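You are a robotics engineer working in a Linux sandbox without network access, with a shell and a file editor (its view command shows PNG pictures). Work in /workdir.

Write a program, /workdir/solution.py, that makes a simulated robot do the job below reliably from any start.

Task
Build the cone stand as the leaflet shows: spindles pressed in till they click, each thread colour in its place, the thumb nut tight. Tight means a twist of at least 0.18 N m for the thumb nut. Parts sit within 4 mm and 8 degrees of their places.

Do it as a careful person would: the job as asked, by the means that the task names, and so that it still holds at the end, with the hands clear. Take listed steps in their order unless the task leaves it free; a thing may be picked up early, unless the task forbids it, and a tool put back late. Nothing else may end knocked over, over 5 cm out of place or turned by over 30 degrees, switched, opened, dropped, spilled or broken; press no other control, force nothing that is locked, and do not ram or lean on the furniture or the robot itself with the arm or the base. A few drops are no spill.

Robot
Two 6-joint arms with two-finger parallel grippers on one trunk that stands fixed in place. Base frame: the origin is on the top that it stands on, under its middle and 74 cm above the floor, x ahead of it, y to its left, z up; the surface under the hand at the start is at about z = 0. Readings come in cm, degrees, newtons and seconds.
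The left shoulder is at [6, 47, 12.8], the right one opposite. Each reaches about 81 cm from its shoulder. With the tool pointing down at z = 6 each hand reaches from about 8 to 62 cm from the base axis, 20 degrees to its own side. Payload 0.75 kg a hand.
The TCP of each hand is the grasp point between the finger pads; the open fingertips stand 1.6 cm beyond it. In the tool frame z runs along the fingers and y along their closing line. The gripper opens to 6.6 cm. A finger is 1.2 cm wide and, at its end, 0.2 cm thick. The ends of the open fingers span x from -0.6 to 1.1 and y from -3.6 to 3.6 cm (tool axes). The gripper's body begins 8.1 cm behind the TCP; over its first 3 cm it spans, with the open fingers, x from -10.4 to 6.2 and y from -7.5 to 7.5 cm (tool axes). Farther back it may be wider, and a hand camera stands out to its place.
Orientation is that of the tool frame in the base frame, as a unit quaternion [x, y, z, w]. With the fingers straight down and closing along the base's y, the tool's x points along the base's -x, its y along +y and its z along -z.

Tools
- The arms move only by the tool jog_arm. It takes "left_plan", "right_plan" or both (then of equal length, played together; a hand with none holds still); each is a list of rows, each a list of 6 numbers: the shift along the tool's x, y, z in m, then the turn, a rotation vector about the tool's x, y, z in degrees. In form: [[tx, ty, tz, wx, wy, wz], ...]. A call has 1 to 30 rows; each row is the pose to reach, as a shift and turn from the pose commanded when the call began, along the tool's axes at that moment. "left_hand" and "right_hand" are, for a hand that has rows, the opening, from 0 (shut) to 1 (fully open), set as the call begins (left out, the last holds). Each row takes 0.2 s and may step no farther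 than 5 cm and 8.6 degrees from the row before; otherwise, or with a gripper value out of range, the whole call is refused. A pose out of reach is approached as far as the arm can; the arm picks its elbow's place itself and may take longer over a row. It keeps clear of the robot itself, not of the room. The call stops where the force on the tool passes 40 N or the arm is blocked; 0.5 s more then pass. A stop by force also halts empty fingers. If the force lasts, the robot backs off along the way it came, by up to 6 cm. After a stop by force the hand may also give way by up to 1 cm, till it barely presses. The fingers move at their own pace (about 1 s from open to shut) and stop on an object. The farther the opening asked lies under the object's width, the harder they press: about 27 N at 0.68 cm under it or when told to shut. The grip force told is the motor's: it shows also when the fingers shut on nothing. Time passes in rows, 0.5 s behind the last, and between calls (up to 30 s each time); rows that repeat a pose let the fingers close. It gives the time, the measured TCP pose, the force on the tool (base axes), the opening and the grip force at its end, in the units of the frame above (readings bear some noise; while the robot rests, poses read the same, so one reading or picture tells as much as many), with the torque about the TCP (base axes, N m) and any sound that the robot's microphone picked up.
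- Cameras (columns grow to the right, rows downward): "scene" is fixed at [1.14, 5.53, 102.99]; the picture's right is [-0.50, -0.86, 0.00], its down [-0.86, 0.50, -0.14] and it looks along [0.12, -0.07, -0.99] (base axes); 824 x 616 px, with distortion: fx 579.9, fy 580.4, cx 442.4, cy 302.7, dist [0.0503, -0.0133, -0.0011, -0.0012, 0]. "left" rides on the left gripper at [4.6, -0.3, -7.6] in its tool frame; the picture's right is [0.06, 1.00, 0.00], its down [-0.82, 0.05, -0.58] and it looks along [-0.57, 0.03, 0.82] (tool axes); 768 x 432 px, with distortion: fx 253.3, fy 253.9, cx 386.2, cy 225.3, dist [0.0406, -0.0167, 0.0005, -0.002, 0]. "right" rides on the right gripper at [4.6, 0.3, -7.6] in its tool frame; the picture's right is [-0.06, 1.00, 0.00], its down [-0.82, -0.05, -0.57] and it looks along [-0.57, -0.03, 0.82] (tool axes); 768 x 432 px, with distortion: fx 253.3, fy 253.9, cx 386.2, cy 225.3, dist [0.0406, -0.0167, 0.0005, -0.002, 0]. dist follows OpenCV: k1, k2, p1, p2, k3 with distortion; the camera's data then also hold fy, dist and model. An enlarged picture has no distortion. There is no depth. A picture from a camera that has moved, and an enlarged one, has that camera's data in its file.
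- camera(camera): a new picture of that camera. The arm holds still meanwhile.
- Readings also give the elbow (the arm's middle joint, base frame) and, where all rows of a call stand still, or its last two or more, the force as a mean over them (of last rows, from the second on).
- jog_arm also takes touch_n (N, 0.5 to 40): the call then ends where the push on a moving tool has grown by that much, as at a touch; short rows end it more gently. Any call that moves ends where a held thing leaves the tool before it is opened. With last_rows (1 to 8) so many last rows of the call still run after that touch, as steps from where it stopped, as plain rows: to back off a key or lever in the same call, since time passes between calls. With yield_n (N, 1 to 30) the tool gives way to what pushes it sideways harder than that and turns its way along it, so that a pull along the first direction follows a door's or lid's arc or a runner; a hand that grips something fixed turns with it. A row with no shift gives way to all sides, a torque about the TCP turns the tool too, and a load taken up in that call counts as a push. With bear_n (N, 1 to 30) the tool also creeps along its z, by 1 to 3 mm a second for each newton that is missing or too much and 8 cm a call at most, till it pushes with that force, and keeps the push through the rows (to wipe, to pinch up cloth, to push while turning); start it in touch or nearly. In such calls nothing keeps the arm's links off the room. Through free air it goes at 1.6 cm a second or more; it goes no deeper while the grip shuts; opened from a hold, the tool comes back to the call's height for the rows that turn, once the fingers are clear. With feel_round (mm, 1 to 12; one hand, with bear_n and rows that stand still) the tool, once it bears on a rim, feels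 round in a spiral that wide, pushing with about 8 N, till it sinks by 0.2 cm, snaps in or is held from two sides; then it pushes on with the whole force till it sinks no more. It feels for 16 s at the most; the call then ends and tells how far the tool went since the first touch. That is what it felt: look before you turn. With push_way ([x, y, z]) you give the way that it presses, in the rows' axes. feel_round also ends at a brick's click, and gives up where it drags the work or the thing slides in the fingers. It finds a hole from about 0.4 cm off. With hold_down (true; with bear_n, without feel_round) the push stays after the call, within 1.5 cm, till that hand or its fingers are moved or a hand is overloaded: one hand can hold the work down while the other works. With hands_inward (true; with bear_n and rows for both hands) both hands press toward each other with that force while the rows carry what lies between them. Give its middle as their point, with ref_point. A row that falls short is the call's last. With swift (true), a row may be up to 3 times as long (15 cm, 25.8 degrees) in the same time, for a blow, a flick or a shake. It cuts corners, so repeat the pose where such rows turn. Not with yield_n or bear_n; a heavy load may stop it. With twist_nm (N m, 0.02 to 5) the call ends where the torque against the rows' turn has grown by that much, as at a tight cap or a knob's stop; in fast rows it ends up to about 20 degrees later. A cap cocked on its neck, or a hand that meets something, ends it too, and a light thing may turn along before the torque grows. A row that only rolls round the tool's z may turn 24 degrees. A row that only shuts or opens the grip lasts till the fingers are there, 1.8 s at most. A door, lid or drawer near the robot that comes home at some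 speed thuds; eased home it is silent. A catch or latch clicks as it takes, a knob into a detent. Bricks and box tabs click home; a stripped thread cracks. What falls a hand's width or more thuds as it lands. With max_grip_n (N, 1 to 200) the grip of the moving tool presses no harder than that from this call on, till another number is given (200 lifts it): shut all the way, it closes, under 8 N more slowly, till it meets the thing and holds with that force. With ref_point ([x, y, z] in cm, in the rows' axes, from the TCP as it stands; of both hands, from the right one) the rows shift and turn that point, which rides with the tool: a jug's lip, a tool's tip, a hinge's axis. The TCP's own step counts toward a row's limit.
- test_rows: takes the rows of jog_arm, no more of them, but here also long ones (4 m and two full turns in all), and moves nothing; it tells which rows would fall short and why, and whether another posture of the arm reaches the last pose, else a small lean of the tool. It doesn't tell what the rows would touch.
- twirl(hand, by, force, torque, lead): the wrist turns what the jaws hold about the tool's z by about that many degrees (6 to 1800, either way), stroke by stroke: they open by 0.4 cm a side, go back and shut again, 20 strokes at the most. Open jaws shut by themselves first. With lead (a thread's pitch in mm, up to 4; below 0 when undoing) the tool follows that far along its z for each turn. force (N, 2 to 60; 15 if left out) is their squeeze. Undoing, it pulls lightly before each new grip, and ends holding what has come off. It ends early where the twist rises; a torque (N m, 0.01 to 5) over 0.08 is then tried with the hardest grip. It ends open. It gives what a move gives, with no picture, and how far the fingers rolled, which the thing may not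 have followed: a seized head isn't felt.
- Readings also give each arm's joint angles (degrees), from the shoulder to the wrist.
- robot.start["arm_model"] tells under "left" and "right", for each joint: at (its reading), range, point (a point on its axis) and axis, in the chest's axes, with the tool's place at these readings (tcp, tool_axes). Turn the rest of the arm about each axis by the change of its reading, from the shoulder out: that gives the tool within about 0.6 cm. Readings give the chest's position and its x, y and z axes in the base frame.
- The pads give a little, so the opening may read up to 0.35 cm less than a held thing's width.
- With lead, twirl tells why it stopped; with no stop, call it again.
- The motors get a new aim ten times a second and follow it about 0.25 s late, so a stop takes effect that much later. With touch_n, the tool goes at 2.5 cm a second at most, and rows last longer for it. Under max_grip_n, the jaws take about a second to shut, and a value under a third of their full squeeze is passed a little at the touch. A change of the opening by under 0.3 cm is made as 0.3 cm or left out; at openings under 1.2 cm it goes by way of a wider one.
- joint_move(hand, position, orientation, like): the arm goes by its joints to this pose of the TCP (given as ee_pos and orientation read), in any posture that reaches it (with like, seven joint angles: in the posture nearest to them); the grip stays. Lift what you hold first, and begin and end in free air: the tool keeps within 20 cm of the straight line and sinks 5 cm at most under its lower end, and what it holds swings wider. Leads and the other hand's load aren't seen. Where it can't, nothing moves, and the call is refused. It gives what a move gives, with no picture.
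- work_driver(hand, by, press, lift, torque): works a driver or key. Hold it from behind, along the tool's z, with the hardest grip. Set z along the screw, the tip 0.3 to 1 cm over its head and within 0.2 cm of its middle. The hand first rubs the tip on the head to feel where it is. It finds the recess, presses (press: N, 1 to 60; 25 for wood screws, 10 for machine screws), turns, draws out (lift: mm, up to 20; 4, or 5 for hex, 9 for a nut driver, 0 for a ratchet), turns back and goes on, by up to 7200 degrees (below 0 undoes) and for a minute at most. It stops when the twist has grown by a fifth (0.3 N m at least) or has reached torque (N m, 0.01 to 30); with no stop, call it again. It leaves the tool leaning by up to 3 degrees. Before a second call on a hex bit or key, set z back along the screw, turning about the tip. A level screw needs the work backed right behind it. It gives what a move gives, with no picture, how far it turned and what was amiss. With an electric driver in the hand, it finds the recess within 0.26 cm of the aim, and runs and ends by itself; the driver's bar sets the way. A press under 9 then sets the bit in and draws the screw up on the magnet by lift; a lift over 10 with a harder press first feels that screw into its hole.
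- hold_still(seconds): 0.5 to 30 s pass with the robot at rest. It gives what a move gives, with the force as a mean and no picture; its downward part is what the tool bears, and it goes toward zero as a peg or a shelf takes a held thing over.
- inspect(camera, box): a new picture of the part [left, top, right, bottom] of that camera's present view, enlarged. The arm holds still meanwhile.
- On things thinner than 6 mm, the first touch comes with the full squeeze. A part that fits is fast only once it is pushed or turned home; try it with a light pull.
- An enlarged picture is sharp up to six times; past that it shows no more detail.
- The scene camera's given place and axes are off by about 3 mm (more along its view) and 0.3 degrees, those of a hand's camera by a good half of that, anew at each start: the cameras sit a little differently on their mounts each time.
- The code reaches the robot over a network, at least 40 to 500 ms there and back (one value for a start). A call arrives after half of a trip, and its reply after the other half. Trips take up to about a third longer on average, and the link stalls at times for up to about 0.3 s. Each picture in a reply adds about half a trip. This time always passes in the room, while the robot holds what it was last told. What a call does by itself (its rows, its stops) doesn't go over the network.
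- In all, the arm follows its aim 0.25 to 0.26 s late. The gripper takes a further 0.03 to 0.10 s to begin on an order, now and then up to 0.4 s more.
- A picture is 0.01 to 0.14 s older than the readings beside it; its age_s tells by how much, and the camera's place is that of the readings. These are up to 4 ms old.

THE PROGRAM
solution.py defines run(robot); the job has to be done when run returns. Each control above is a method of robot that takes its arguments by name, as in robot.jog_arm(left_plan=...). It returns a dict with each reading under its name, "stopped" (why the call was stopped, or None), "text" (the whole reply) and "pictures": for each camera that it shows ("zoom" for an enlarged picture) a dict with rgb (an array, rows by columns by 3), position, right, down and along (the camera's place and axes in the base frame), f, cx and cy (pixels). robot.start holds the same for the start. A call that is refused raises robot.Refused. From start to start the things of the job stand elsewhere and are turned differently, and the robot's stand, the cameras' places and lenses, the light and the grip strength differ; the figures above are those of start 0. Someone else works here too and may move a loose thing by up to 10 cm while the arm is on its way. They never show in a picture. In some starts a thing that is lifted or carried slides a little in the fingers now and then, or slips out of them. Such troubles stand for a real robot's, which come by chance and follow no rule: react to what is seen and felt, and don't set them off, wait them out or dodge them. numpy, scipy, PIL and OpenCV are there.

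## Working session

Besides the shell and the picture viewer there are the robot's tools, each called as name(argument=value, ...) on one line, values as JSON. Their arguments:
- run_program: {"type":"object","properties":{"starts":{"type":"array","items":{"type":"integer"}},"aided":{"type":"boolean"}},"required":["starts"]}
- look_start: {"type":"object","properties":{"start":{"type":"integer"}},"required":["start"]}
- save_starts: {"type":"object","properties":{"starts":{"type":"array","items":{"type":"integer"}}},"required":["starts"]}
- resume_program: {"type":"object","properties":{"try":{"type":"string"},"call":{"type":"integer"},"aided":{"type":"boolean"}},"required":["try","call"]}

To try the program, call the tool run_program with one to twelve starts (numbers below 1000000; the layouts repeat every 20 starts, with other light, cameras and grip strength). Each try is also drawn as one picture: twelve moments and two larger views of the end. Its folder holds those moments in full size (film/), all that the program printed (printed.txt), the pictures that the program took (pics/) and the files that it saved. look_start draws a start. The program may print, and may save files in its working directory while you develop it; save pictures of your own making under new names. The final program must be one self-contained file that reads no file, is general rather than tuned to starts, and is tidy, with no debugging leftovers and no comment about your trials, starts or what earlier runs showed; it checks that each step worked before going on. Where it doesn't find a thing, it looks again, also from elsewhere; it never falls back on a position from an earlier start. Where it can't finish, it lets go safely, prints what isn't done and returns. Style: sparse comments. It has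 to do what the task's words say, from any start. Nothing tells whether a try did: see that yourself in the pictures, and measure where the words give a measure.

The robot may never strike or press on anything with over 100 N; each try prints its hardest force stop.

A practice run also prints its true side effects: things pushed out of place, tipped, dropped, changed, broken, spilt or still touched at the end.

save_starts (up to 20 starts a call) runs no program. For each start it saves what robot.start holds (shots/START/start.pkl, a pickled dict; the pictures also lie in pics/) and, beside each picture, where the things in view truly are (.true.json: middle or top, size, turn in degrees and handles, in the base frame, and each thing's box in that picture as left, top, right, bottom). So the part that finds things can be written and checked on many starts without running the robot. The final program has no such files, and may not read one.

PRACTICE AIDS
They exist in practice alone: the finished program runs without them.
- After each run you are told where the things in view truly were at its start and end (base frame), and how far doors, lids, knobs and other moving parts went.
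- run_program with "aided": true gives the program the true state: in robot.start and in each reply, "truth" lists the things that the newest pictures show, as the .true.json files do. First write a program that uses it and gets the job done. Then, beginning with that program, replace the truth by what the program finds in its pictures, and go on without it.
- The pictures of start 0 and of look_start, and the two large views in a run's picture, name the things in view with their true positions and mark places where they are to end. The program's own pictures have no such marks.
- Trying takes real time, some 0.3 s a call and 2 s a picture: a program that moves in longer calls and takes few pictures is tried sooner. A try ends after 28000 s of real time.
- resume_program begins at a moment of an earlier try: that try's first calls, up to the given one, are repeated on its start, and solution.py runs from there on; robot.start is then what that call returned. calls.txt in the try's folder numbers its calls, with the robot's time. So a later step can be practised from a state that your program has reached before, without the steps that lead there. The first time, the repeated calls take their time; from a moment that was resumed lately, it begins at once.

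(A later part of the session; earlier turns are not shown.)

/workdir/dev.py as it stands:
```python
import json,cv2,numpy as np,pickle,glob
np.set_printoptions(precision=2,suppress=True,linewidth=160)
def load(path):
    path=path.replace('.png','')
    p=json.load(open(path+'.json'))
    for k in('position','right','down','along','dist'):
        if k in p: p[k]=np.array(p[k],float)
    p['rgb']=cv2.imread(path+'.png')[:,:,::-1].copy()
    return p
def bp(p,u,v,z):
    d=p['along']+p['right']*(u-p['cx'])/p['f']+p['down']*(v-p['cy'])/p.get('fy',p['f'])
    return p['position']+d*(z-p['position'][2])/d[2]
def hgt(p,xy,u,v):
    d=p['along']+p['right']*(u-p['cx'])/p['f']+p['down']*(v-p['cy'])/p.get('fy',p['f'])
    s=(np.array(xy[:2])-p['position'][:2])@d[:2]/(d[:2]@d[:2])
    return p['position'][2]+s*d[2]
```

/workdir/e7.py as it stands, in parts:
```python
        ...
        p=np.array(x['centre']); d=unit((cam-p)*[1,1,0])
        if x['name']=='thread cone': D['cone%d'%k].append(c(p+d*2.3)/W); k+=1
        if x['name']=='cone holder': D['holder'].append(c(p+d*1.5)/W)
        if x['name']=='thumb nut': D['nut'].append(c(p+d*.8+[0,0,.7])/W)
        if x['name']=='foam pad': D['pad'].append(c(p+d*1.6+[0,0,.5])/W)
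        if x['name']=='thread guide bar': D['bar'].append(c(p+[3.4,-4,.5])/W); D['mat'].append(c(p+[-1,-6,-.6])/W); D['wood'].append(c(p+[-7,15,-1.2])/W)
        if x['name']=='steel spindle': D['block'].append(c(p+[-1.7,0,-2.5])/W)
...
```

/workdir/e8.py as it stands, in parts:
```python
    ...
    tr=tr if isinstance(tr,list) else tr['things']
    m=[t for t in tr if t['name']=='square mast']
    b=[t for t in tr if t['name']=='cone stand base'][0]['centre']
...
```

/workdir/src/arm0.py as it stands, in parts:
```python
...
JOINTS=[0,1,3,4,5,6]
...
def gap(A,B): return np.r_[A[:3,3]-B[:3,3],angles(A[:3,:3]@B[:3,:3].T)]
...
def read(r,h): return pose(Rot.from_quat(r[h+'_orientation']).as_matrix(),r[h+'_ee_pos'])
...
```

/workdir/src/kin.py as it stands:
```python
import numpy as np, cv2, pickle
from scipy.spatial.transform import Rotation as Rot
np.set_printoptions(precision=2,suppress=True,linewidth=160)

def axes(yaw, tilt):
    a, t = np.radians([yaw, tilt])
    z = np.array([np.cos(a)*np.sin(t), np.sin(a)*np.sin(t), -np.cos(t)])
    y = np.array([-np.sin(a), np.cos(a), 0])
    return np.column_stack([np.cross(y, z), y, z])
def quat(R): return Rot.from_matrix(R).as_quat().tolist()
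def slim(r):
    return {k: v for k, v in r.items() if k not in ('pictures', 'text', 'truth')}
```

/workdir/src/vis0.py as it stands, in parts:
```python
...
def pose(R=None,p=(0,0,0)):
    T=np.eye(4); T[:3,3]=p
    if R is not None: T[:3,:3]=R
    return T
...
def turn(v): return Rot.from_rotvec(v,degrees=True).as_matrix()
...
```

View /workdir/view/a.png

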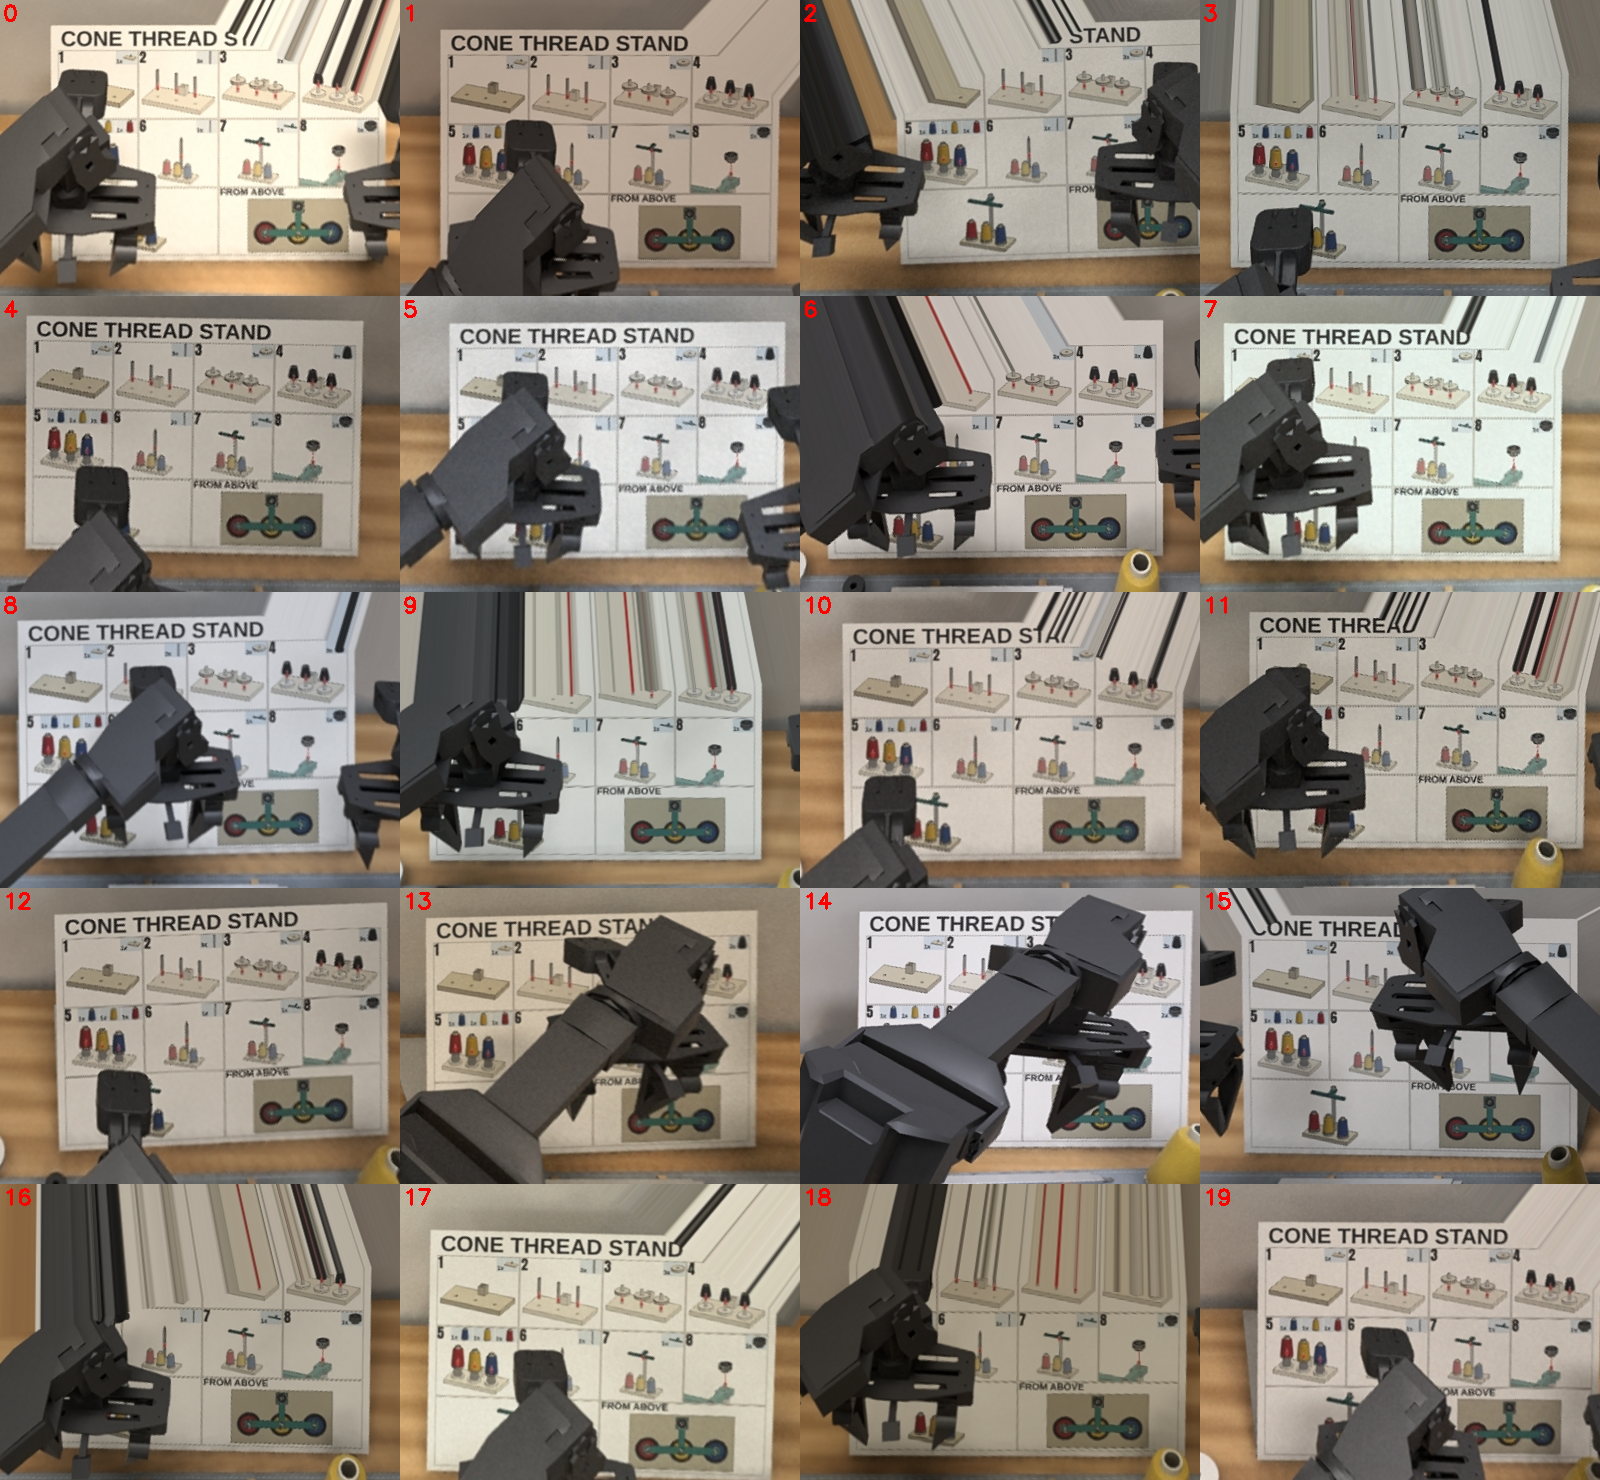

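```bash
cd /workdir; cat > e9.py <<'E'
from dev import *
exec(open('src/vis0.py').read()); exec(open('src/arm0.py').read())
log=pickle.load(open('runs/003_start0/log.pkl','rb'))
r=log[3][4]; print({k:v for k,v in r.items() if k.startswith('left')})
s=pickle.load(open('shots/3/start.pkl','rb')); print({k:v for k,v in s['pictures']['left'].items() if k!='rgb'})
def fk(u,S):
    Rz=lambda a:turn((0,0,a)); Ry=lambda a:turn((0,a,0))
    W=S+Rz(u[0])@(30.6*Ry(u[1]+11.23)[:,2]+30*Ry(u[1]+u[2])[:,2]); R=Rz(u[0])@Ry(u[1]+u[2])@Rz(u[3])@Ry(u[4])@Rz(u[5])
    return pose(R,W+19.97*R[:,2])
for i in range(20):
    s=pickle.load(open(f'shots/{i}/start.pkl','rb')); o=[]
    for h,g in(('left',-1),('right',1)):
        u=np.array(s[h+'_joint angles'])[JOINTS]*[g,1,1,g,1,g]
        o.append(abs(gap(fk(u,np.array(s['chest position'])+np.array(s['chest axes']).T@(6,-47*g,0)),read(s,h))).max())
    tr=json.load(open(f'shots/{i}/pics/000_scene.true.json')); tr=tr if isinstance(tr,list) else tr['things']
    b=[t for t in tr if t['name']=='cone stand base'][0]; c=np.array(b['centre'][:2])+[4.7*(-1 if i==17 else 1),0]
    print(i,np.array(o),s['chest position'],s['chest axes'][0],b['centre'][:2],np.hypot(*(c-(6,47))).round(1),np.hypot(*(c-(6,-47))).round(1))
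E
python3 e9.py; cat solution.py | head -60
```

```text
{'left_ee_pos': [25.63, 6.76, 13.17], 'left_orientation': [-0.498, 0.867, 0.012, 0.001], 'left_contact_force': [-1.7, 4.2, -1.1], 'left_ft_torque': [-0.07, -0.05, -0.03], 'left_finger_gap': 6.6, 'left_grasp_force': 0.0, 'left_joint angles': [64.0, 20.0, 0.0, 81.2, 0.0, 80.2, 123.6], 'left_elbow': [12.91, 32.81, 39.0]}
{'position': array([23.52,  6.38, 34.52]), 'right': array([-0.05,  1.  ,  0.02]), 'down': array([0.82, 0.03, 0.57]), 'along': array([ 0.57,  0.05, -0.82]), 'f': 253.3, 'cx': 386.2, 'cy': 225.3, 'fy': 253.9, 'dist': array([ 0.04, -0.02,  0.  , -0.  ,  0.  ]), 'model': 'radial', 'age_s': 0.023}
0 [0.11 0.06] [-0.0, 0.01, 12.81] [1.0, 0.0004, 0.0] [25.7, -1.6] 54.4 51.5
1 [0.1  0.11] [0.02, 0.0, 12.8] [1.0, 0.0, 0.0] [31.2, -7.2] 61.9 49.8
2 [0.05 0.08] [-0.01, -0.0, 12.8] [1.0, 0.0, 0.0] [24.8, -2.3] 54.6 50.5
3 [0.08 0.08] [-0.0, -0.01, 12.79] [1.0, 0.0, 0.0] [36.2, -2.2] 60.3 56.8
4 [0.09 0.05] [0.0, -0.01, 12.81] [1.0, 0.0004, 0.0] [35.2, 2.1] 56.3 59.7
5 [0.06 0.08] [-0.0, 0.0, 12.8] [1.0, 0.0004, 0.0] [25.6, 0.3] 52.6 53.2
6 [0.16 0.05] [0.02, 0.01, 12.8] [1.0, 0.0004, 0.0] [26.2, -2.2] 55.1 51.3
7 [0.11 0.06] [0.01, -0.01, 12.79] [1.0, 0.0004, 0.0] [25.7, -2.4] 55.1 50.8
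8 [0.05 0.13] [0.01, -0.01, 12.77] [1.0, 0.0004, 0.0] [26.4, -2.3] 55.3 51.3
9 [0.1  0.04] [-0.0, -0.01, 12.81] [1.0, 0.0004, 0.0] [26.2, -2.2] 55.1 51.3
10 [0.08 0.1 ] [0.0, -0.0, 12.8] [1.0, 0.0004, 0.0] [36.4, -0.2] 58.8 58.5
11 [0.12 0.07] [-0.0, -0.0, 12.8] [1.0, 0.0, 0.0] [25.9, -0.7] 53.7 52.4
12 [0.05 0.16] [-0.01, 0.01, 12.79] [1.0, 0.0004, 0.0] [34.5, -0.5] 58.0 57.1
13 [0.16 0.06] [-0.0, -0.01, 12.81] [1.0, 0.0004, 0.0] [26.2, -2.2] 55.1 51.3
14 [0.09 0.09] [-0.01, 0.03, 12.8] [1.0, 0.0004, 0.0] [30.4, 3.8] 52.1 58.5
15 [0.09 0.07] [-0.0, -0.0, 12.79] [1.0, 0.0004, 0.0] [26.2, 2.8] 50.7 55.7
16 [0.1  0.07] [0.0, -0.01, 12.78] [1.0, 0.0, 0.0] [26.2, -2.2] 55.1 51.3
17 [0.09 0.06] [-0.02, -0.01, 12.79] [1.0, 0.0, 0.0] [33.7, 2.6] 50.0 54.7
18 [0.05 0.1 ] [-0.0, -0.0, 12.79] [1.0, 0.0004, 0.0] [26.2, -2.2] 55.1 51.3
19 [0.12 0.11] [-0.01, -0.01, 12.8] [1.0, 0.0, 0.0] [33.2, -2.7] 59.1 54.6
import numpy as np, cv2
from scipy.spatial.transform import Rotation as Rot
UP=np.array([0,0,1.])
def unit(v):
    v=np.asarray(v,float); return v/np.linalg.norm(v,axis=-1,keepdims=True)
def pose(R=None,p=(0,0,0)):
    T=np.eye(4); T[:3,3]=p
    if R is not None: T[:3,:3]=R
    return T
def inv(T): return pose(T[:3,:3].T,-T[:3,:3].T@T[:3,3])
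def put(T,P): return np.asarray(P,float)@T[:3,:3].T+T[:3,3]
def turn(v): return Rot.from_rotvec(v,degrees=True).as_matrix()
def angles(R): return Rot.from_matrix(R).as_rotvec(degrees=True)
class View:
    def __init__(s,pic):
        s.rgb=pic['rgb']; s.h,s.w=s.rgb.shape[:2]
        s.img=cv2.GaussianBlur(s.rgb.astype(np.float32),(0,0),0.6)
        s.T=pose(Rot.from_matrix(np.column_stack([pic['right'],pic['down'],pic['along']])).as_matrix(),pic['position'])
        s.f=np.array([pic['f'],pic.get('fy',pic['f'])]); s.c=np.array([pic['cx'],pic['cy']]); s.dist=np.array(pic.get('dist',np.zeros(5)),float)
        s.hidden=np.zeros((s.h,s.w),np.uint8)
    def image_of(s,C):
        z=np.maximum(C[...,2],1e-3); x,y=C[...,0]/z,C[...,1]/z
        r2=np.minimum(x*x+y*y,3.6); k1,k2,p1,p2,_=s.dist; g=1+k1*r2+k2*r2*r2
        return np.stack([x*g+2*p1*x*y+p2*(r2+2*x*x),y*g+p1*(r2+2*y*y)+2*p2*x*y],-1)*s.f+s.c
    def project(s,P): return s.image_of(put(inv(s.T),P))
    def sample(s,uv,img=None):
        img=s.img if img is None else img
        m=uv.reshape(-1,uv.shape[-2],2).astype(np.float32)
        return cv2.remap(img,m[...,0],m[...,1],cv2.INTER_LINEAR,borderMode=cv2.BORDER_REPLICATE).reshape(uv.shape[:-1]+img.shape[2:])
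    def shows(s,uv,m=2):
        ok=(uv[...,0]>m)&(uv[...,0]<s.w-1-m)&(uv[...,1]>m)&(uv[...,1]<s.h-1-m)
        return ok&(s.hidden[np.clip(uv[...,1],0,s.h-1).astype(int),np.clip(uv[...,0],0,s.w-1).astype(int)]==0)
def line(a,b,out,sign,step=.5):
    a,b=np.array(a,float),np.array(b,float); n=max(2,int(np.linalg.norm(b-a)/step))
    t=(np.arange(n)[:,None]+.5)/n
    return np.hstack([a+(b-a)*t,np.tile(np.r_[unit(b-a),out,sign],(n,1))])
def ring(c,r,sign,n=20):
    a=np.arange(n)*2*np.pi/n; o=np.c_[np.cos(a),np.sin(a),0*a]
    return np.c_[np.asarray(c)+r*o,-o[:,1],o[:,0],0*a,o,np.full(n,sign)]
def rect(c,hx,hy,sign,step=.5):
    k=[np.add(c,(x*hx,y*hy,0)) for x,y in((1,-1),(1,1),(-1,1),(-1,-1))]
    return np.vstack([line(k[i],k[(i+1)%4],o,sign,step) for i,o in enumerate(((1,0,0),(0,1,0),(-1,0,0),(0,-1,0)))])
def normals(v,M,E):
    C=put(M,E[:,:3]); uv=v.image_of(C)
    t=unit(v.image_of(C+.01*E[:,3:6]@M[:3,:3].T)-uv+1e-12); n=np.c_[t[:,1],-t[:,0]]
    n*=np.where(((v.image_of(C+.01*E[:,6:9]@M[:3,:3].T)-uv)*n).sum(1)<0,-1,1)[:,None]
    return uv,n,t,(C[:,2]>1)&v.shows(uv)
def search(v,uv,n,t,sign,reach):
    s=np.arange(-reach-1,reach+1.01,.5)
    q=uv[:,None]+n[:,None]*s[:,None]
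    p=sum(v.sample(q+k*t[:,None]) for k in(-1,0,1))/3
    g=(p[:,:-2]-p[:,2:]); 
    m=np.linalg.norm(g,axis=2)/np.sqrt(p[:,1:-1].mean(2)+20)
    m=np.where(g.sum(2)*sign[:,None]<0,0,m)*v.shows(q[:,1:-1],0)
    pk=(m[:,1:-1]>=m[:,:-2])&(m[:,1:-1]>m[:,2:])
    sc=np.minimum(m[:,1:-1],4)**.7*pk*np.exp(-.5*(s[2:-2]/reach)**2)+1e-3*m[:,1:-1]*pk
    k=sc.argmax(1)+1; i=np.arange(len(k)); a,b,c=m[i,k-1],m[i,k],m[i,k+1]
    return s[k+1]+.25*(a-c)/np.minimum(a-2*b+c,-1e-6),b*pk[i,k-1]
def moved(T,d,about):
    R=turn(d[3:]); return pose(R,about-R@about+d[:3])@T
```

```bash
cd /workdir; mkdir -p old; mv e[1-9].py cal1.pkl old/; mv src/kin.py src/vis0.py src/arm0.py old/
cat > src/a_geo.py <<'E'
"""Builds the cone thread stand. Lengths are in cm, angles in degrees, poses are 4x4 matrices."""
from functools import lru_cache
from itertools import product

import cv2
import numpy as np
from scipy.optimize import least_squares
from scipy.spatial import ConvexHull
from scipy.spatial.transform import Rotation

UP = np.array([0.0, 0.0, 1.0])
norm = np.linalg.norm


class Trouble(Exception):
    """A step did not work and may be tried again."""


# ---------------------------------------------------------------- geometry

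def unit(v):
    return np.asarray(v, float) / (norm(v, axis=-1, keepdims=True) + 1e-12)


def turn(vector):
    return Rotation.from_rotvec(vector, degrees=True).as_matrix()


def angles(R):
    return Rotation.from_matrix(R[:3, :3]).as_rotvec(degrees=True)


def pose(place=(0, 0, 0), R=None):
    T = np.eye(4)
    T[:3, 3] = place
    if R is not None:
        T[:3, :3] = R[:3, :3]
    return T


def spin(angle, axis=2):
    c, s = np.cos(np.radians(angle)), np.sin(np.radians(angle))
    i, j = (axis + 1) % 3, (axis + 2) % 3
    T = np.eye(4)
    T[i, i], T[i, j], T[j, i], T[j, j] = c, -s, s, c
    return T


def inv(T):
    return pose(-T[:3, :3].T @ T[:3, 3], T[:3, :3].T)


def put(T, points):
    return np.asarray(points, float) @ T[:3, :3].T + T[:3, 3]


def nudge(d):
    return pose(d[:3], turn(d[3:]))


def raised(T, height):
    return pose(height * UP) @ T


def between(A, B, share):
    return pose(A[:3, 3] + share * (B[:3, 3] - A[:3, 3]), turn(share * angles(B @ inv(A))) @ A[:3, :3])


def angle_of(a, b):
    return np.degrees(np.arccos(np.clip(unit(a) @ unit(b), -1, 1)))


def heading_of(v):
    return np.degrees(np.arctan2(v[1], v[0]))


def lean(heading, tilt):
    """Tool axes that point down and lean toward the heading, with the jaws closing level."""
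    return spin(heading) @ spin(180 - tilt, 1)


def box(xs, ys, zs):
    return np.array(list(product(xs, ys, zs)), float)


def lathe(*profile, sides=16):
    a = np.arange(sides) * 2 * np.pi / sides
    return np.vstack([np.c_[r * np.cos(a), r * np.sin(a), np.full(sides, z)] for z, r in profile])


class Solid:
    """A union of convex pieces."""

    def __init__(self, pieces, spacing=0.6):
        hulls = [ConvexHull(piece) for piece in pieces]
        planes = [np.unique(hull.equations.round(4), axis=0) for hull in hulls]
        self.planes = np.array([np.resize(p, (max(map(len, planes)), 4)) for p in planes])
        self.corners = np.vstack(pieces)
        self.low, self.high = self.corners.min(0), self.corners.max(0)
        self.middle = (self.low + self.high) / 2
        points = [self.corners]
        for a, b, c in np.vstack([hull.points[hull.simplices] for hull in hulls]):
            n = int(max(norm(b - a), norm(c - a), norm(c - b)) / spacing) + 1
            i, j = np.triu_indices(n + 1)
            points.append(a + np.outer(i / n, b - a) + np.outer(1 - j / n, c - a))
        points = np.vstack(points)
        self.cloud = points[np.unique((points / spacing).round(), axis=0, return_index=True)[1]]

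    def heights(self, points):
        flat = self.planes.reshape(-1, 4)
        return (points @ flat[:, :3].T + flat[:, 3]).reshape(-1, *self.planes.shape[:2])

    def distance(self, T, points, margins=0.0):
        """The least distance of the points from the solid at T, up to 3 cm."""
        points = (points - T[:3, 3]) @ T[:3, :3]
        points = points[((points > self.low - 4) & (points < self.high + 4)).all(1)]
        return np.min(self.heights(points).max(2) - margins, initial=3.0)

    def hides(self, points, eye, grown=0.0):
        """Whether the solid lies between each point and the eye."""
        a, b = self.heights(points) - grown, self.heights(eye[None]) - grown
        crossing = a / np.where(a == b, 1e-9, a - b)
        enters = np.where(a > 0, np.where(b > 0, 2, crossing), 0).max(2)
        leaves = np.where((b > 0) & (a <= 0), crossing, 1).min(2)
        return (enters < leaves).any(1)


E
cat > src/b_kinds.py <<'E'
# ---------------------------------------------------------------- shapes
# An edge sample is a point, its tangent, its outward direction and a sign: 1 if brighter inside, -1 if darker.

def line(a, b, out, sign=0, step=0.5):
    a, b = np.array(a, float), np.array(b, float)
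    n = max(2, int(norm(b - a) / step))
    return np.hstack([a + (b - a) * (np.arange(n)[:, None] + 0.5) / n, np.tile(np.r_[unit(b - a), out, sign], (n, 1))])


def ring(centre, radius, sign=0):
    n = int(14 + 10 * radius)
    out = lathe((0, 1), sides=n)
    return np.c_[centre + radius * out, np.cross(UP, out), out, np.full(n, sign)]


def outline(corners, z, sign=0, step=0.5):
    """The sides of a level polygon, given counter-clockwise."""
    corners = [np.r_[corner, z] for corner in corners]
    return np.vstack([line(a, b, unit(np.cross(b - a, UP)), sign, step)
                      for a, b in zip(corners, corners[1:] + corners[:1])])


def rectangle(x, y, half_x, half_y):
    return [(x + i * half_x, y + j * half_y) for i, j in ((1, -1), (1, 1), (-1, 1), (-1, -1))]


def posts(corners, low, high, step=0.4):
    return np.vstack([line((*c, low), (*c, high), unit(np.r_[c - np.mean(corners, 0), 0]), 0, step) for c in corners])


class Kind:
    """A part's shape. Its origin is the middle of its foot, and z points up as it is built in."""

    def __init__(self, pieces, edges, tone, flanks=(), spins=(0,), spacing=0.6):
        self.solid = Solid(pieces, spacing)
        self.fixed, self.flanks, self.tone = np.vstack(edges), flanks, tone
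        self.spins = [spin(a) for a in spins]
        self.round = len(spins) > 4

    def edges(self, eye):
        """The edge samples that are seen from the eye, with the outlines of round flanks."""
        found = [self.fixed]
        for z0, r0, z1, r1, sign in self.flanks:
            cosine = (r0 - (r0 - r1) / (z1 - z0) * (eye[2] - z0)) / (norm(eye[:2]) + 1e-9)
            for side in (-1, 1) if abs(cosine) < 1 else ():
                out = spin(heading_of(eye) + side * np.degrees(np.arccos(cosine)))[:3, 0]
                found.append(line(r0 * out + z0 * UP, r1 * out + z1 * UP, out, sign, 0.35))
        found = np.vstack(found)
        return found[~self.solid.hides(found[:, :3], eye, -0.02)]


MAT = 0.6
PLATE, SOCKET_TOP = 2.0, 5.4
HOLES = [(-1.7, 7.8), (-1.7, 0.0), (-1.7, -7.8)]
SOCKET = (4.7, 0.0)
SHAFT, TENON, STUD = 20.35, 21.55, 23.1
ANY = range(0, 360, 15)

BASE = Kind([box((-6.5, 6.5), (-12, 12), (0, PLATE)), box((3.33, 6.07), (-1.37, 1.37), (PLATE, SOCKET_TOP))],
            [outline(rectangle(0, 0, 6.5, 12), PLATE, 1, 0.6), outline(rectangle(0, 0, 6.5, 12), 0, 0, 1.2),
             outline(rectangle(*SOCKET, 1.37, 1.37), SOCKET_TOP, 0, 0.35),
             outline(rectangle(*SOCKET, 0.75, 0.75), SOCKET_TOP - 0.2, -1, 0.3),
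             posts(rectangle(*SOCKET, 1.37, 1.37), PLATE, SOCKET_TOP)]
            + [ring((*hole, PLATE), 0.55, -1) for hole in HOLES], 'white', spacing=0.9)
SPINDLE = Kind([lathe((0, 0.4), (0.1, 0.5), (8.4, 0.5), (8.5, 0.4))],
               [ring((0, 0, 8.5), 0.4), ring((0, 0, 0.1), 0.5)], 'steel', [(0.1, 0.5, 8.4, 0.5, 0)], ANY, 0.4)
PAD = Kind([lathe((0, 2.8), (1, 2.8), sides=24)],
           [ring((0, 0, 1), 2.8), ring((0, 0, 0), 2.8), ring((0, 0, 1), 0.6, -1)], 'white', (), ANY)
HOLDER = Kind([lathe((0, 1.9), (0.3, 1.9), (4.5, 1.2))],
              [ring((0, 0, 0), 1.9, -1), ring((0, 0, 4.5), 1.2), ring((0, 0, 4.5), 0.58)],
              'black', [(0.3, 1.9, 4.5, 1.2, -1)], ANY)
CONES = [Kind([lathe((0, 2.68), (0.7, 2.68), (7.9, 2.1), (8.5, 1.75)), lathe((8.5, 1.25), (9.6, 1.13))],
              [ring((0, 0, 0), 2.68), ring((0, 0, 9.6), 1.13, 1), ring((0, 0, 9.6), 0.9, -1)],
              tone, [(0.7, 2.68, 7.9, 2.1, 0)], ANY) for tone in ('red', 'yellow', 'blue')]
MAST = Kind([box((-0.7, 0.7), (-0.7, 0.7), (0, SHAFT)), box((-0.5, 0.5), (-0.5, 0.5), (SHAFT, TENON)),
             lathe((TENON, 0.35), (STUD, 0.35))],
            [posts(rectangle(0, 0, 0.7, 0.7), 0, SHAFT, 0.7), outline(rectangle(0, 0, 0.7, 0.7), 0, 0, 0.25),
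             outline(rectangle(0, 0, 0.7, 0.7), SHAFT, 0, 0.25), posts(rectangle(0, 0, 0.5, 0.5), SHAFT, TENON, 0.3),
             outline(rectangle(0, 0, 0.5, 0.5), TENON, 0, 0.3), ring((0, 0, STUD), 0.3)],
            'steel', [(TENON, 0.35, STUD, 0.35, 0)], (0, 90, 180, 270), 0.5)
BAR_RIM = [(1.3, -1.3), (1.3, 1.3), (-1.3, 1.3), (-1.3, 0.65), (-5.5, 0.65), (-5.5, 9), (-7.3, 9),
           (-7.3, -9), (-5.5, -9), (-5.5, -0.65), (-1.3, -0.65), (-1.3, -1.3)]
BAR = Kind([box((-1.3, 1.3), (-1.3, 1.3), (0, 1.2)), box((-5.5, -1.3), (-0.65, 0.65), (0, 1.2)),
            box((-7.3, -5.5), (-9, 9), (0, 1.2))],
           [outline(BAR_RIM, 1.2), outline(BAR_RIM, 0, 0, 0.8), outline(rectangle(0, 0, 0.53, 0.53), 1.2, 0, 0.25)], 'teal')
NUT = Kind([lathe((0, 1.3), (1.5, 1.3))], [ring((0, 0, 0), 1.3, -1), ring((0, 0, 1.45), 1.28)],
           'black', [(0, 1.3, 1.5, 1.3, -1)], ANY)
BLOCK = Kind([box((-2.75, 2.75), (-7.3, 7.3), (0, 2.4))],
             [outline(rectangle(0, 0, 2.75, 7.3), 2.4), outline(rectangle(0, 0, 2.75, 7.3), 0)], 'wood', spacing=0.9)
SLOPE = spin(-58, 1)
LEAFLET = Kind([put(SLOPE, box((0, 30), (-21, 21), (-0.4, 0)))],
               [line(put(SLOPE, a), put(SLOPE, b), SLOPE[:3, :3] @ out, 1, 1.0) for a, b, out in (
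                   ((0, -21, 0), (0, 21, 0), (-1, 0, 0)), ((0, 21, 0), (30, 21, 0), (0, 1, 0)),
                   ((0, -21, 0), (30, -21, 0), (0, -1, 0)), ((30, -21, 0), (30, 21, 0), (1, 0, 0)))], 'white', spacing=1.2)

TRUNK = Solid([lathe((0, 5.5), (8, 5.5)), lathe((8, 3), (30, 3))], 1.2)
ARM_FOOT = Solid([lathe((0, 9), (8, 9)), lathe((8, 6), (16, 6))], 1.5)
FINGER = np.array([(x, y, z) for z, xs, ys in ((1.6, (-0.1, 1.1), (0, 0.25)), (-1, (-1.1, 1.55), (0.15, 1.4)),
                                               (-5.3, (-2.9, 2.9), (0.6, 2.4)), (-7.7, (-2.9, 2.9), (0.6, 2.4)))
                   for x, y in product(xs, ys)])
HAND_MARGINS = np.array([0, 0, 0.6, 0.6, 0.6, 0.6])


@lru_cache(None)
def hand_solid(gap):
    fingers = [(FINGER + (0, gap / 2, 0)) * (1, side, 1) for side in (-1, 1)]
    return Solid(fingers + [box((-3, 3), (-7.5, 7.5), (-11, -7.7)), box((3, 6.3), (-1.6, 1.6), (-12, -7.7)),
                            box((-11.5, -3), (-2.3, 2.3), (-14, -9.4)), box((-3.5, 3.5), (-3.5, 3.5), (-23, -11))], 1.5)


def finger_edges(gap):
    y = gap / 2
    return np.vstack([edge for s in (-1, 1) for edge in (
        line((1.01, s * (y + 0.18), 1.19), (1.51, s * (y + 1.38), -1.41), (1, s, 0), -1, 0.18),
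        line((0.81, s * (y - 0.03), 1.69), (-0.09, s * (y - 0.03), 1.69), (0, -s, 0), -1, 0.11),
        line((-0.29, s * (y + 0.03), 1.19), (-2.31, s * (y + 0.58), -4.41), (0, -s, 0), -1, 0.25))])


class Thing:
    def __init__(self, name, kind, T):
        self.name, self.kind, self.T = name, kind, T

    @property
    def middle(self):
        return put(self.T, self.kind.solid.middle)


E
cat > src/c_view.py <<'E'
# ---------------------------------------------------------------- pictures

class View:
    def __init__(self, picture):
        self.image = cv2.GaussianBlur(picture['rgb'].astype(np.float32), (0, 0), 0.7)
        self.size = np.array(self.image.shape[1::-1])
        axes = np.column_stack([picture['right'], picture['down'], picture['along']])
        self.T = pose(picture['position'], Rotation.from_matrix(axes).as_matrix())
        self.f = np.array([picture['f'], picture.get('fy', picture['f'])])
        self.centre = np.array([picture['cx'], picture['cy']])
        self.distortion = np.array(picture.get('dist', np.zeros(5)), float)
        self.rgb = picture['rgb']  #dev

    def pixels(self, points):
        """Where points of the camera's frame show."""
        depth = np.maximum(points[..., 2], 1e-3)
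        x, y = points[..., 0] / depth, points[..., 1] / depth
        k1, k2, p1, p2 = self.distortion[:4]
        r2 = np.minimum(x * x + y * y, 3.6)
        gain = 1 + r2 * (k1 + k2 * r2)
        return np.stack([x * gain + 2 * p1 * x * y + p2 * (r2 + 2 * x * x),
                         y * gain + 2 * p2 * x * y + p1 * (r2 + 2 * y * y)], -1) * self.f + self.centre

    def project(self, points):
        return self.pixels(put(inv(self.T), points))

    def shows(self, uv):
        return ((uv > 2) & (uv < self.size - 3)).all(-1)

    def sample(self, uv, image=None):
        uv = uv.astype(np.float32)
        return cv2.remap(self.image if image is None else image, uv[..., 0], uv[..., 1], cv2.INTER_LINEAR,
                         borderMode=cv2.BORDER_REPLICATE)

    def tone(self, name):
        """A map in which a part of that colour stands out from its surroundings by about 1."""
        r, g, b = np.moveaxis(np.log(self.image + 8), 2, 0)
        return {'red': lambda: np.clip(r - np.maximum(g, b), 0.2, 0.6) / 0.25,
                'yellow': lambda: np.clip(np.minimum(r, g) - b - np.maximum(r - g - 0.2, 0), 0.1, 1) / 0.25,
                'blue': lambda: np.maximum(b - np.maximum(r, g), -0.1) / 0.2,
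                'teal': lambda: np.maximum(np.minimum(g, b) - r, -0.1) / 0.18,
                'wood': lambda: (r - b) / 0.25,
                'white': lambda: np.minimum(np.minimum(r, g), b) / 0.2,
                'black': lambda: -np.maximum(np.maximum(r, g), b) / 0.7,
                'steel': lambda: g / 0.2}[name]()

    def trace(self, M, edges):
        """Pixels and outward normals of the edges of a body at M in the camera's frame."""
        points = put(M, edges[:, :3])
        uv = self.pixels(points)
        along, out = (self.pixels(points + 0.01 * edges[:, i:i + 3] @ M[:3, :3].T) - uv for i in (3, 6))
        normal = unit(along)[:, ::-1] * (1, -1)
        return uv, normal * np.where((out * normal).sum(1) < 0, -1, 1)[:, None]

    def seek(self, uv, normal, signs, reach):
        """How far along each normal the likeliest edge lies, and how strong it is."""
        steps = np.arange(-reach - 1.5, reach + 1.51, 0.5)
        spots = uv[:, None] + normal[:, None] * steps[:, None]
        across = normal[:, None, ::-1] * (1, -1)
        colours = sum(self.sample(spots + k * across) for k in (-2, -1, 0, 1, 2)) / 5
        change = colours[:, :-4] - colours[:, 4:]
        strength = norm(change, axis=2) / np.sqrt(colours[:, 2:-2].mean(2) + 20) / 1.6
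        strength *= (change.sum(2) * signs[:, None] >= 0) & self.shows(spots[:, 2:-2])
        a, b, c = strength[:, :-2], strength[:, 1:-1], strength[:, 2:]
        peaks = b * ((b >= a) & (b > c))
        steps = steps[3:-3]
        best = ((np.minimum(peaks, 3) ** 0.7 + 0.01 * peaks) * np.exp(-0.5 * (steps / reach) ** 2)).argmax(1)
        at = np.arange(len(uv)), best
        return steps[best] + 0.25 * (a - c)[at] / np.minimum((a - 2 * b + c)[at], -1e-6), peaks[at]


def in_sight(view, points, screens):
    """Which points show in the view past the screens, each a solid with its pose."""
    seen = view.shows(view.project(points))
    for solid, T, grown in screens:
        if seen.any():
            seen[seen] = ~solid.hides(put(inv(T), points[seen]), put(inv(T), view.T[:3, 3]), grown)
    return seen


def edges_in(view, kind, T, screens):
    edges = kind.edges(put(inv(T), view.T[:3, 3]))
    return edges[in_sight(view, put(T, edges[:, :3]), screens)]


def align(links, spreads, reaches):
    """Finds the small pose changes, within their spreads, that lay model edges on the edges in the pictures.

    A link is a view, edge samples and a function from the changes to the body's pose in that camera's frame.
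    Gives the changes and, for each link, which of its samples were matched.
    """
    size = 6 * len(spreads)
    firmness = 1 / np.r_[np.ravel(spreads), np.full(len(links), 0.4)] ** 2
    state = np.zeros(size + len(links))
    owner = np.concatenate([np.full(len(edges), k) for k, (_, edges, _) in enumerate(links)])

    def changes(x):
        return [nudge(d) for d in x[:size].reshape(-1, 6)]

    for reach in reaches:
        now, tried = changes(state), [changes(state + step) for step in 0.01 * np.eye(size, len(state))]
        rows = []
        for k, (view, edges, place) in enumerate(links):
            if len(edges):
                uv, normal = view.trace(place(now), edges)
                span = max(1.5, round(reach * view.f[0] / np.median(put(place(now), edges[:, :3])[:, 2])))
                slopes = np.zeros((len(edges), len(state)))
                for i, other in enumerate(tried):
                    slopes[:, i] = ((view.pixels(put(place(other), edges[:, :3])) - uv) * normal).sum(1) / 0.01
                slopes[:, size + k] = edges[:, 9]
                offset, strength = view.seek(uv + normal * edges[:, 9:] * state[size + k], normal, edges[:, 9], span)
                rows.append(np.c_[slopes, offset, strength, np.full(len(edges), span)])
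        if not rows:
            return changes(state), [np.zeros(0, bool)] * len(links)
        rows = np.vstack(rows)
        slopes, (offset, strength, span) = rows[:, :-3], rows[:, -3:].T
        step = np.zeros(len(state))
        for share in (1, 0.5, 0.3, 0.2):
            scale = np.maximum(share * span, 0.7)
            weight = np.clip((strength - 0.25) / 0.8, 0, 1) / (1 + ((offset - slopes @ step) / scale) ** 2) ** 2
            step = np.linalg.solve(slopes.T @ (slopes * weight[:, None]) + np.diag(firmness),
                                   slopes.T @ (weight * offset) - firmness * state)
        state += step
    matched = (abs(offset - slopes @ step) < np.maximum(0.6 * span, 1)) & (strength > 0.45)
    DEV.overlay(links, changes(state), matched, owner)  #dev
    return changes(state), [matched[owner == k] for k in range(len(links))]


def rim_pairs(view, kind, T, width):
    """Pairs of points just inside and just outside the outline of a part at T."""
    eye = put(inv(T), view.T[:3, 3])
    edges = kind.edges(eye)
    rays = unit(edges[:, :3] - eye)
    out = width * unit(np.cross(rays, edges[:, 3:6]))
    first, second = (kind.solid.hides(edges[:, :3] + side * out + 30 * rays, eye) for side in (-1, 1))
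    out, points = (out * np.where(first, 1, -1)[:, None])[first != second], edges[first != second, :3]
    every = slice(None, None, len(points) // 45 + 1)
    return put(T, (points - out)[every]), put(T, (points + out)[every])


def scan(view, kind, poses, radius, screens=(), step=0.4, count=1):
    """The best places for a part within a radius of the poses, by its outline's colour: (score, pose) pairs."""
    tone = view.tone(kind.tone)
    found = []
    for T in poses:
        cells = max(1, int(min(radius, 0.06 * norm(T[:3, 3] - view.T[:3, 3])) / step))
        grid = step * box(range(-cells, cells + 1), range(-cells, cells + 1), (0,))
        pitch = (2 * cells + 1) * step
        tiles = range(-round(radius / pitch - 0.01), round(radius / pitch - 0.01) + 1)
        for shift in pitch * box(tiles, tiles, (0,)):
            tile = pose(shift) @ T
            if not view.shows(view.project(put(tile, kind.solid.corners))).any():
                continue
            inner, outer = (view.project(p + grid[:, None]) for p in rim_pairs(view, kind, tile, max(step, 0.3)))
            if inner.shape[1] < 6:
                continue
            contrast = view.sample(inner, tone) - view.sample(outer, tone)
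            contrast = np.clip(abs(contrast) if kind.tone == 'steel' else contrast, -0.3, 1)
            score = np.where(view.shows(inner) & view.shows(outer), contrast, 0.3).mean(1)
            found.append((score.max(), pose(grid[score.argmax()]) @ tile))
    best = []
    for score, T in sorted(found, key=lambda pair: -pair[0]):
        if len(best) < count and all(norm(T[:3, 3] - other[:3, 3]) > 2.5 for _, other in best):
            best.append((score, T))
    return best


E
cat > src/dev.py <<'E'
class Dev:
    on = False; n = 0; log = []; tag = ''
    def overlay(self, links, D, matched, owner):
        self.last = (links, D, matched, owner)
    def draw(self, name):
        links, D, matched, owner = self.last; ims = {}
        for k, (view, edges, place) in enumerate(links):
            im = ims.setdefault(id(view), view.rgb[:, :, ::-1].copy())
            if len(edges):
                for p, ok in zip(view.trace(place(D), edges)[0], matched[owner == k]):
                    cv2.circle(im, (int(p[0] * 16), int(p[1] * 16)), 20, (0, 200, 0) if ok else (0, 0, 255), -1, cv2.LINE_AA, 4)
        for j, im in enumerate(ims.values()):
            cv2.imwrite('%s_%d.jpg' % (name, j), im)
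    def shot(self, tag):
        self.n += 1; self.draw('f%03d_%s' % (self.n, tag.replace(' ', '')))
    def note(self, *a):
        with open('notes.txt', 'a') as f:
            f.write(' '.join(np.array2string(np.asarray(x), precision=2, suppress_small=True, max_line_width=300) if isinstance(x, (np.ndarray, float, np.floating)) else str(x) for x in a) + '\n')
    def keep(self, name, x):
        import pickle
        with open(name + '.pkl', 'ab') as f: pickle.dump(x, f)
DEV = Dev()
E
cat > lib.py <<'E'
import glob,json,pickle,time
from dev import load
for _f in sorted(glob.glob('/workdir/src/[a-y]_*.py'))+['/workdir/src/dev.py']: exec(compile(open(_f).read(),_f,'exec'))
np.set_printoptions(precision=2,suppress=True,linewidth=170)
def truth(i):
    tr=json.load(open(f'shots/{i}/pics/000_scene.true.json')); return tr if isinstance(tr,list) else tr['things']
def records(p):
    o=[]
    with open(p,'rb') as f:
        while True:
            try: o.append(pickle.load(f))
            except EOFError: return o
E
cat > t1.py <<'E'
from lib import *
import sys
K=dict(base=(BASE,'cone stand base',1,[0,180],.6),pad=(PAD,'foam pad',3,[0],.4),holder=(HOLDER,'cone holder',3,[0],.4),red=(CONES[0],'thread cone',1,[0],.4),yellow=(CONES[1],'thread cone',1,[0],.4),blue=(CONES[2],'thread cone',1,[0],.4),
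nut=(NUT,'thumb nut',1,[0],.4),bar=(BAR,'thread guide bar',1,[0,180],.5),mast=(MAST,'square mast',1,[0,180],.4))
for name in sys.argv[1:]:
    kind,tn,n,yaws,step=K[name]; o=[]; t0=time.time()
    for i in range(20):
        v=View(pickle.load(open(f'shots/{i}/start.pkl','rb'))['pictures']['scene'])
        tr=[t for t in truth(i) if t['name']==tn]
        P=[pose((25,0,.6))@spin(y) for y in yaws] if name!='mast' else [pose((35,0,2))@spin(y)@spin(90,0)@pose((0,0,-11.5)) for y in yaws]
        s=''
        for sc,T in scan(v,kind,P,42,step=step,count=n+1):
            e=min([norm(put(T,kind.solid.middle)[:2]-t['centre'][:2]) for t in tr]+[99])
            s+='%.2f%s '%(sc,'*' if e<1.2 else '')
        o.append('%d(%d): %s'%(i,len(tr),s))
    print(name,'%.1fs'%((time.time()-t0)/20),'|'.join(o))
E
python3 t1.py base pad holder red yellow blue nut bar mast
```

```text
base 0.2s 0(1): 0.94* 0.64 |1(1): 1.00* 0.71 |2(1): 1.00* 0.63 |3(1): 0.86* 0.63 |4(1): 0.95* 0.72 |5(1): 1.00* 0.62 |6(1): 1.00 0.65 |7(1): 0.97* 0.65 |8(1): 1.00* 0.65 |9(1): 0.99* 0.67 |10(1): 0.86* 0.60 |11(1): 1.00* 0.68 |12(1): 0.81* 0.71 |13(1): 0.92* 0.74 |14(1): 0.74* 0.68 |15(1): 0.95* 0.78 |16(1): 1.00* 0.65 |17(1): 0.85* 0.67 |18(1): 0.97* 0.65 |19(1): 1.00 0.72 
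pad 0.2s 0(3): 1.00* 1.00* 1.00* 0.79 |1(3): 1.00* 0.84* 0.71 0.71 |2(3): 1.00* 1.00* 0.99* 0.77 |3(3): 1.00* 0.76 0.75 0.70 |4(3): 0.93 0.77 0.77* 0.69 |5(3): 1.00* 1.00* 0.70 0.70 |6(3): 1.00* 0.94* 0.81 0.69 |7(3): 1.00* 1.00* 1.00* 0.75 |8(3): 1.00* 1.00* 0.82 0.80 |9(3): 1.00* 1.00* 0.99* 0.76 |10(3): 1.00* 0.96* 0.76 0.64 |11(3): 1.00* 1.00* 1.00* 0.75 |12(3): 1.00* 0.72 0.71 0.69 |13(3): 1.00* 0.80 0.73 0.68 |14(3): 1.00* 0.98* 0.78 0.75 |15(3): 1.00* 1.00* 1.00* 0.70 |16(3): 1.00* 1.00* 0.81 0.67 |17(3): 1.00* 0.77 0.72 0.67 |18(3): 1.00* 1.00* 1.00* 0.72 |19(3): 1.00 0.99 0.72 0.67 
holder 0.2s 0(3): 1.00* 0.76* 0.73* 0.67 |1(3): 0.97* 0.88* 0.63 0.58 |2(3): 0.95* 0.76* 0.68 0.61 |3(3): 0.98* 0.95* 0.76* 0.66 |4(3): 0.96* 0.90* 0.78* 0.66 |5(3): 1.00 0.88 0.82 0.58 |6(3): 1.00* 0.82 0.69* 0.64 |7(3): 0.97* 0.73 0.65 0.57 |8(3): 0.94* 0.88* 0.67 0.61 |9(3): 0.98* 0.78* 0.75* 0.69 |10(3): 0.97* 0.90* 0.65 0.62* |11(3): 0.98* 0.96* 0.94* 0.68 |12(3): 1.00* 0.95* 0.91* 0.72 |13(3): 0.99* 0.93* 0.68* 0.58 |14(3): 1.00* 1.00* 1.00* 0.67 |15(3): 0.92* 0.89* 0.67 0.64 |16(3): 0.97* 0.78* 0.76* 0.61 |17(3): 1.00* 0.98* 0.57 0.54 |18(3): 0.96* 0.95* 0.88* 0.67 |19(3): 1.00* 0.92* 0.72 0.71 
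red 0.2s 0(3): 0.98* 0.42 |1(3): 0.94* 0.30 |2(3): 0.99* 0.33 |3(3): 0.95* 0.30 |4(3): 0.90 0.34 |5(3): 0.86* 0.11 |6(3): 0.99 0.30 |7(3): 0.91* 0.30 |8(3): 0.74 0.30 |9(3): 0.85* 0.30 |10(3): 0.91* 0.35 |11(3): 0.90* 0.30 |12(3): 0.85* 0.30 |13(3): 0.72 0.51 |14(3): 0.68* 0.38 |15(3): 0.77* 0.30 |16(3): 1.00* 0.30 |17(3): 0.89* 0.30 |18(3): 0.89* 0.31 |19(3): 0.89 0.30 
yellow 0.2s 0(3): 0.94* 0.56 |1(3): 0.90* 0.37 |2(3): 0.86* 0.41 |3(3): 0.91* 0.42 |4(3): 0.73* 0.58 |5(3): 0.82* 0.32 |6(3): 0.96 0.35 |7(3): 0.83* 0.38 |8(3): 0.82* 0.31 |9(3): 0.76* 0.36 |10(3): 0.63 0.53 |11(3): 0.83* 0.39 |12(3): 0.67* 0.44 |13(3): 0.71 0.54 |14(3): 0.68 0.40 |15(3): 0.77* 0.40 |16(3): 1.00* 0.51 |17(3): 0.77* 0.51 |18(3): 0.85* 0.44 |19(3): 0.83 0.35 
blue 0.2s 0(3): 0.94* 0.48 |1(3): 0.50 0.43 |2(3): 0.94* 0.44 |3(3): 0.49* 0.48 |4(3): 0.60 0.51 |5(3): 0.63* 0.54 |6(3): 0.97 0.59 |7(3): 0.72* 0.65 |8(3): 0.75 0.69 |9(3): 0.77* 0.49 |10(3): 0.64 0.46 |11(3): 0.80 0.49 |12(3): 0.52* 0.51 |13(3): 0.59* 0.51 |14(3): 0.65* 0.42 |15(3): 0.69* 0.48 |16(3): 0.84* 0.60 |17(3): 0.76* 0.46 |18(3): 0.88* 0.35 |19(3): 0.75 0.50 
nut 0.2s 0(1): 0.89 0.84 |1(1): 0.88 0.80 |2(1): 0.86 0.83 |3(1): 0.87 0.76 |4(1): 0.88 0.83 |5(1): 0.81 0.74* |6(1): 0.84 0.80 |7(1): 0.80 0.77 |8(1): 0.89* 0.83 |9(1): 0.87 0.86 |10(1): 0.86 0.79 |11(1): 0.83 0.77 |12(1): 0.92 0.92 |13(1): 0.90 0.87 |14(1): 0.94* 0.91 |15(1): 0.99* 0.97 |16(1): 0.88 0.76 |17(1): 0.97 0.91 |18(1): 0.93 0.85 |19(1): 0.86 0.77 
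bar 0.3s 0(1): 0.73* 0.50 |1(1): 0.84* 0.56 |2(1): 0.95* 0.56 |3(1): 0.87* 0.61* |4(1): 0.86* 0.57 |5(1): 0.86 0.57 |6(1): 0.88* 0.61 |7(1): 0.89* 0.60* |8(1): 0.90* 0.62 |9(1): 0.93* 0.60 |10(1): 0.87* 0.53 |11(1): 0.87* 0.59 |12(1): 0.80* 0.56 |13(1): 0.98* 0.59 |14(1): 0.98* 0.65 |15(1): 0.97* 0.61 |16(1): 0.85* 0.54 |17(1): 0.89* 0.63 |18(1): 0.92* 0.54 |19(1): 0.85* 0.62 
mast 0.5s 0(1): 0.91 0.86 |1(1): 0.90 0.89 |2(1): 0.90* 0.87 |3(1): 0.90 0.83 |4(1): 0.87 0.84 |5(1): 0.95* 0.91 |6(1): 0.93 0.91 |7(1): 0.99* 0.92 |8(1): 0.90* 0.90 |9(1): 0.96* 0.93* |10(1): 0.88 0.82 |11(1): 0.95* 0.86* |12(1): 0.83 0.80 |13(1): 0.91 0.89 |14(1): 0.90 0.88 |15(1): 0.88 0.87 |16(1): 0.97* 0.91* |17(1): 0.85 0.84 |18(1): 0.94* 0.92* |19(1): 0.93 0.89 
```

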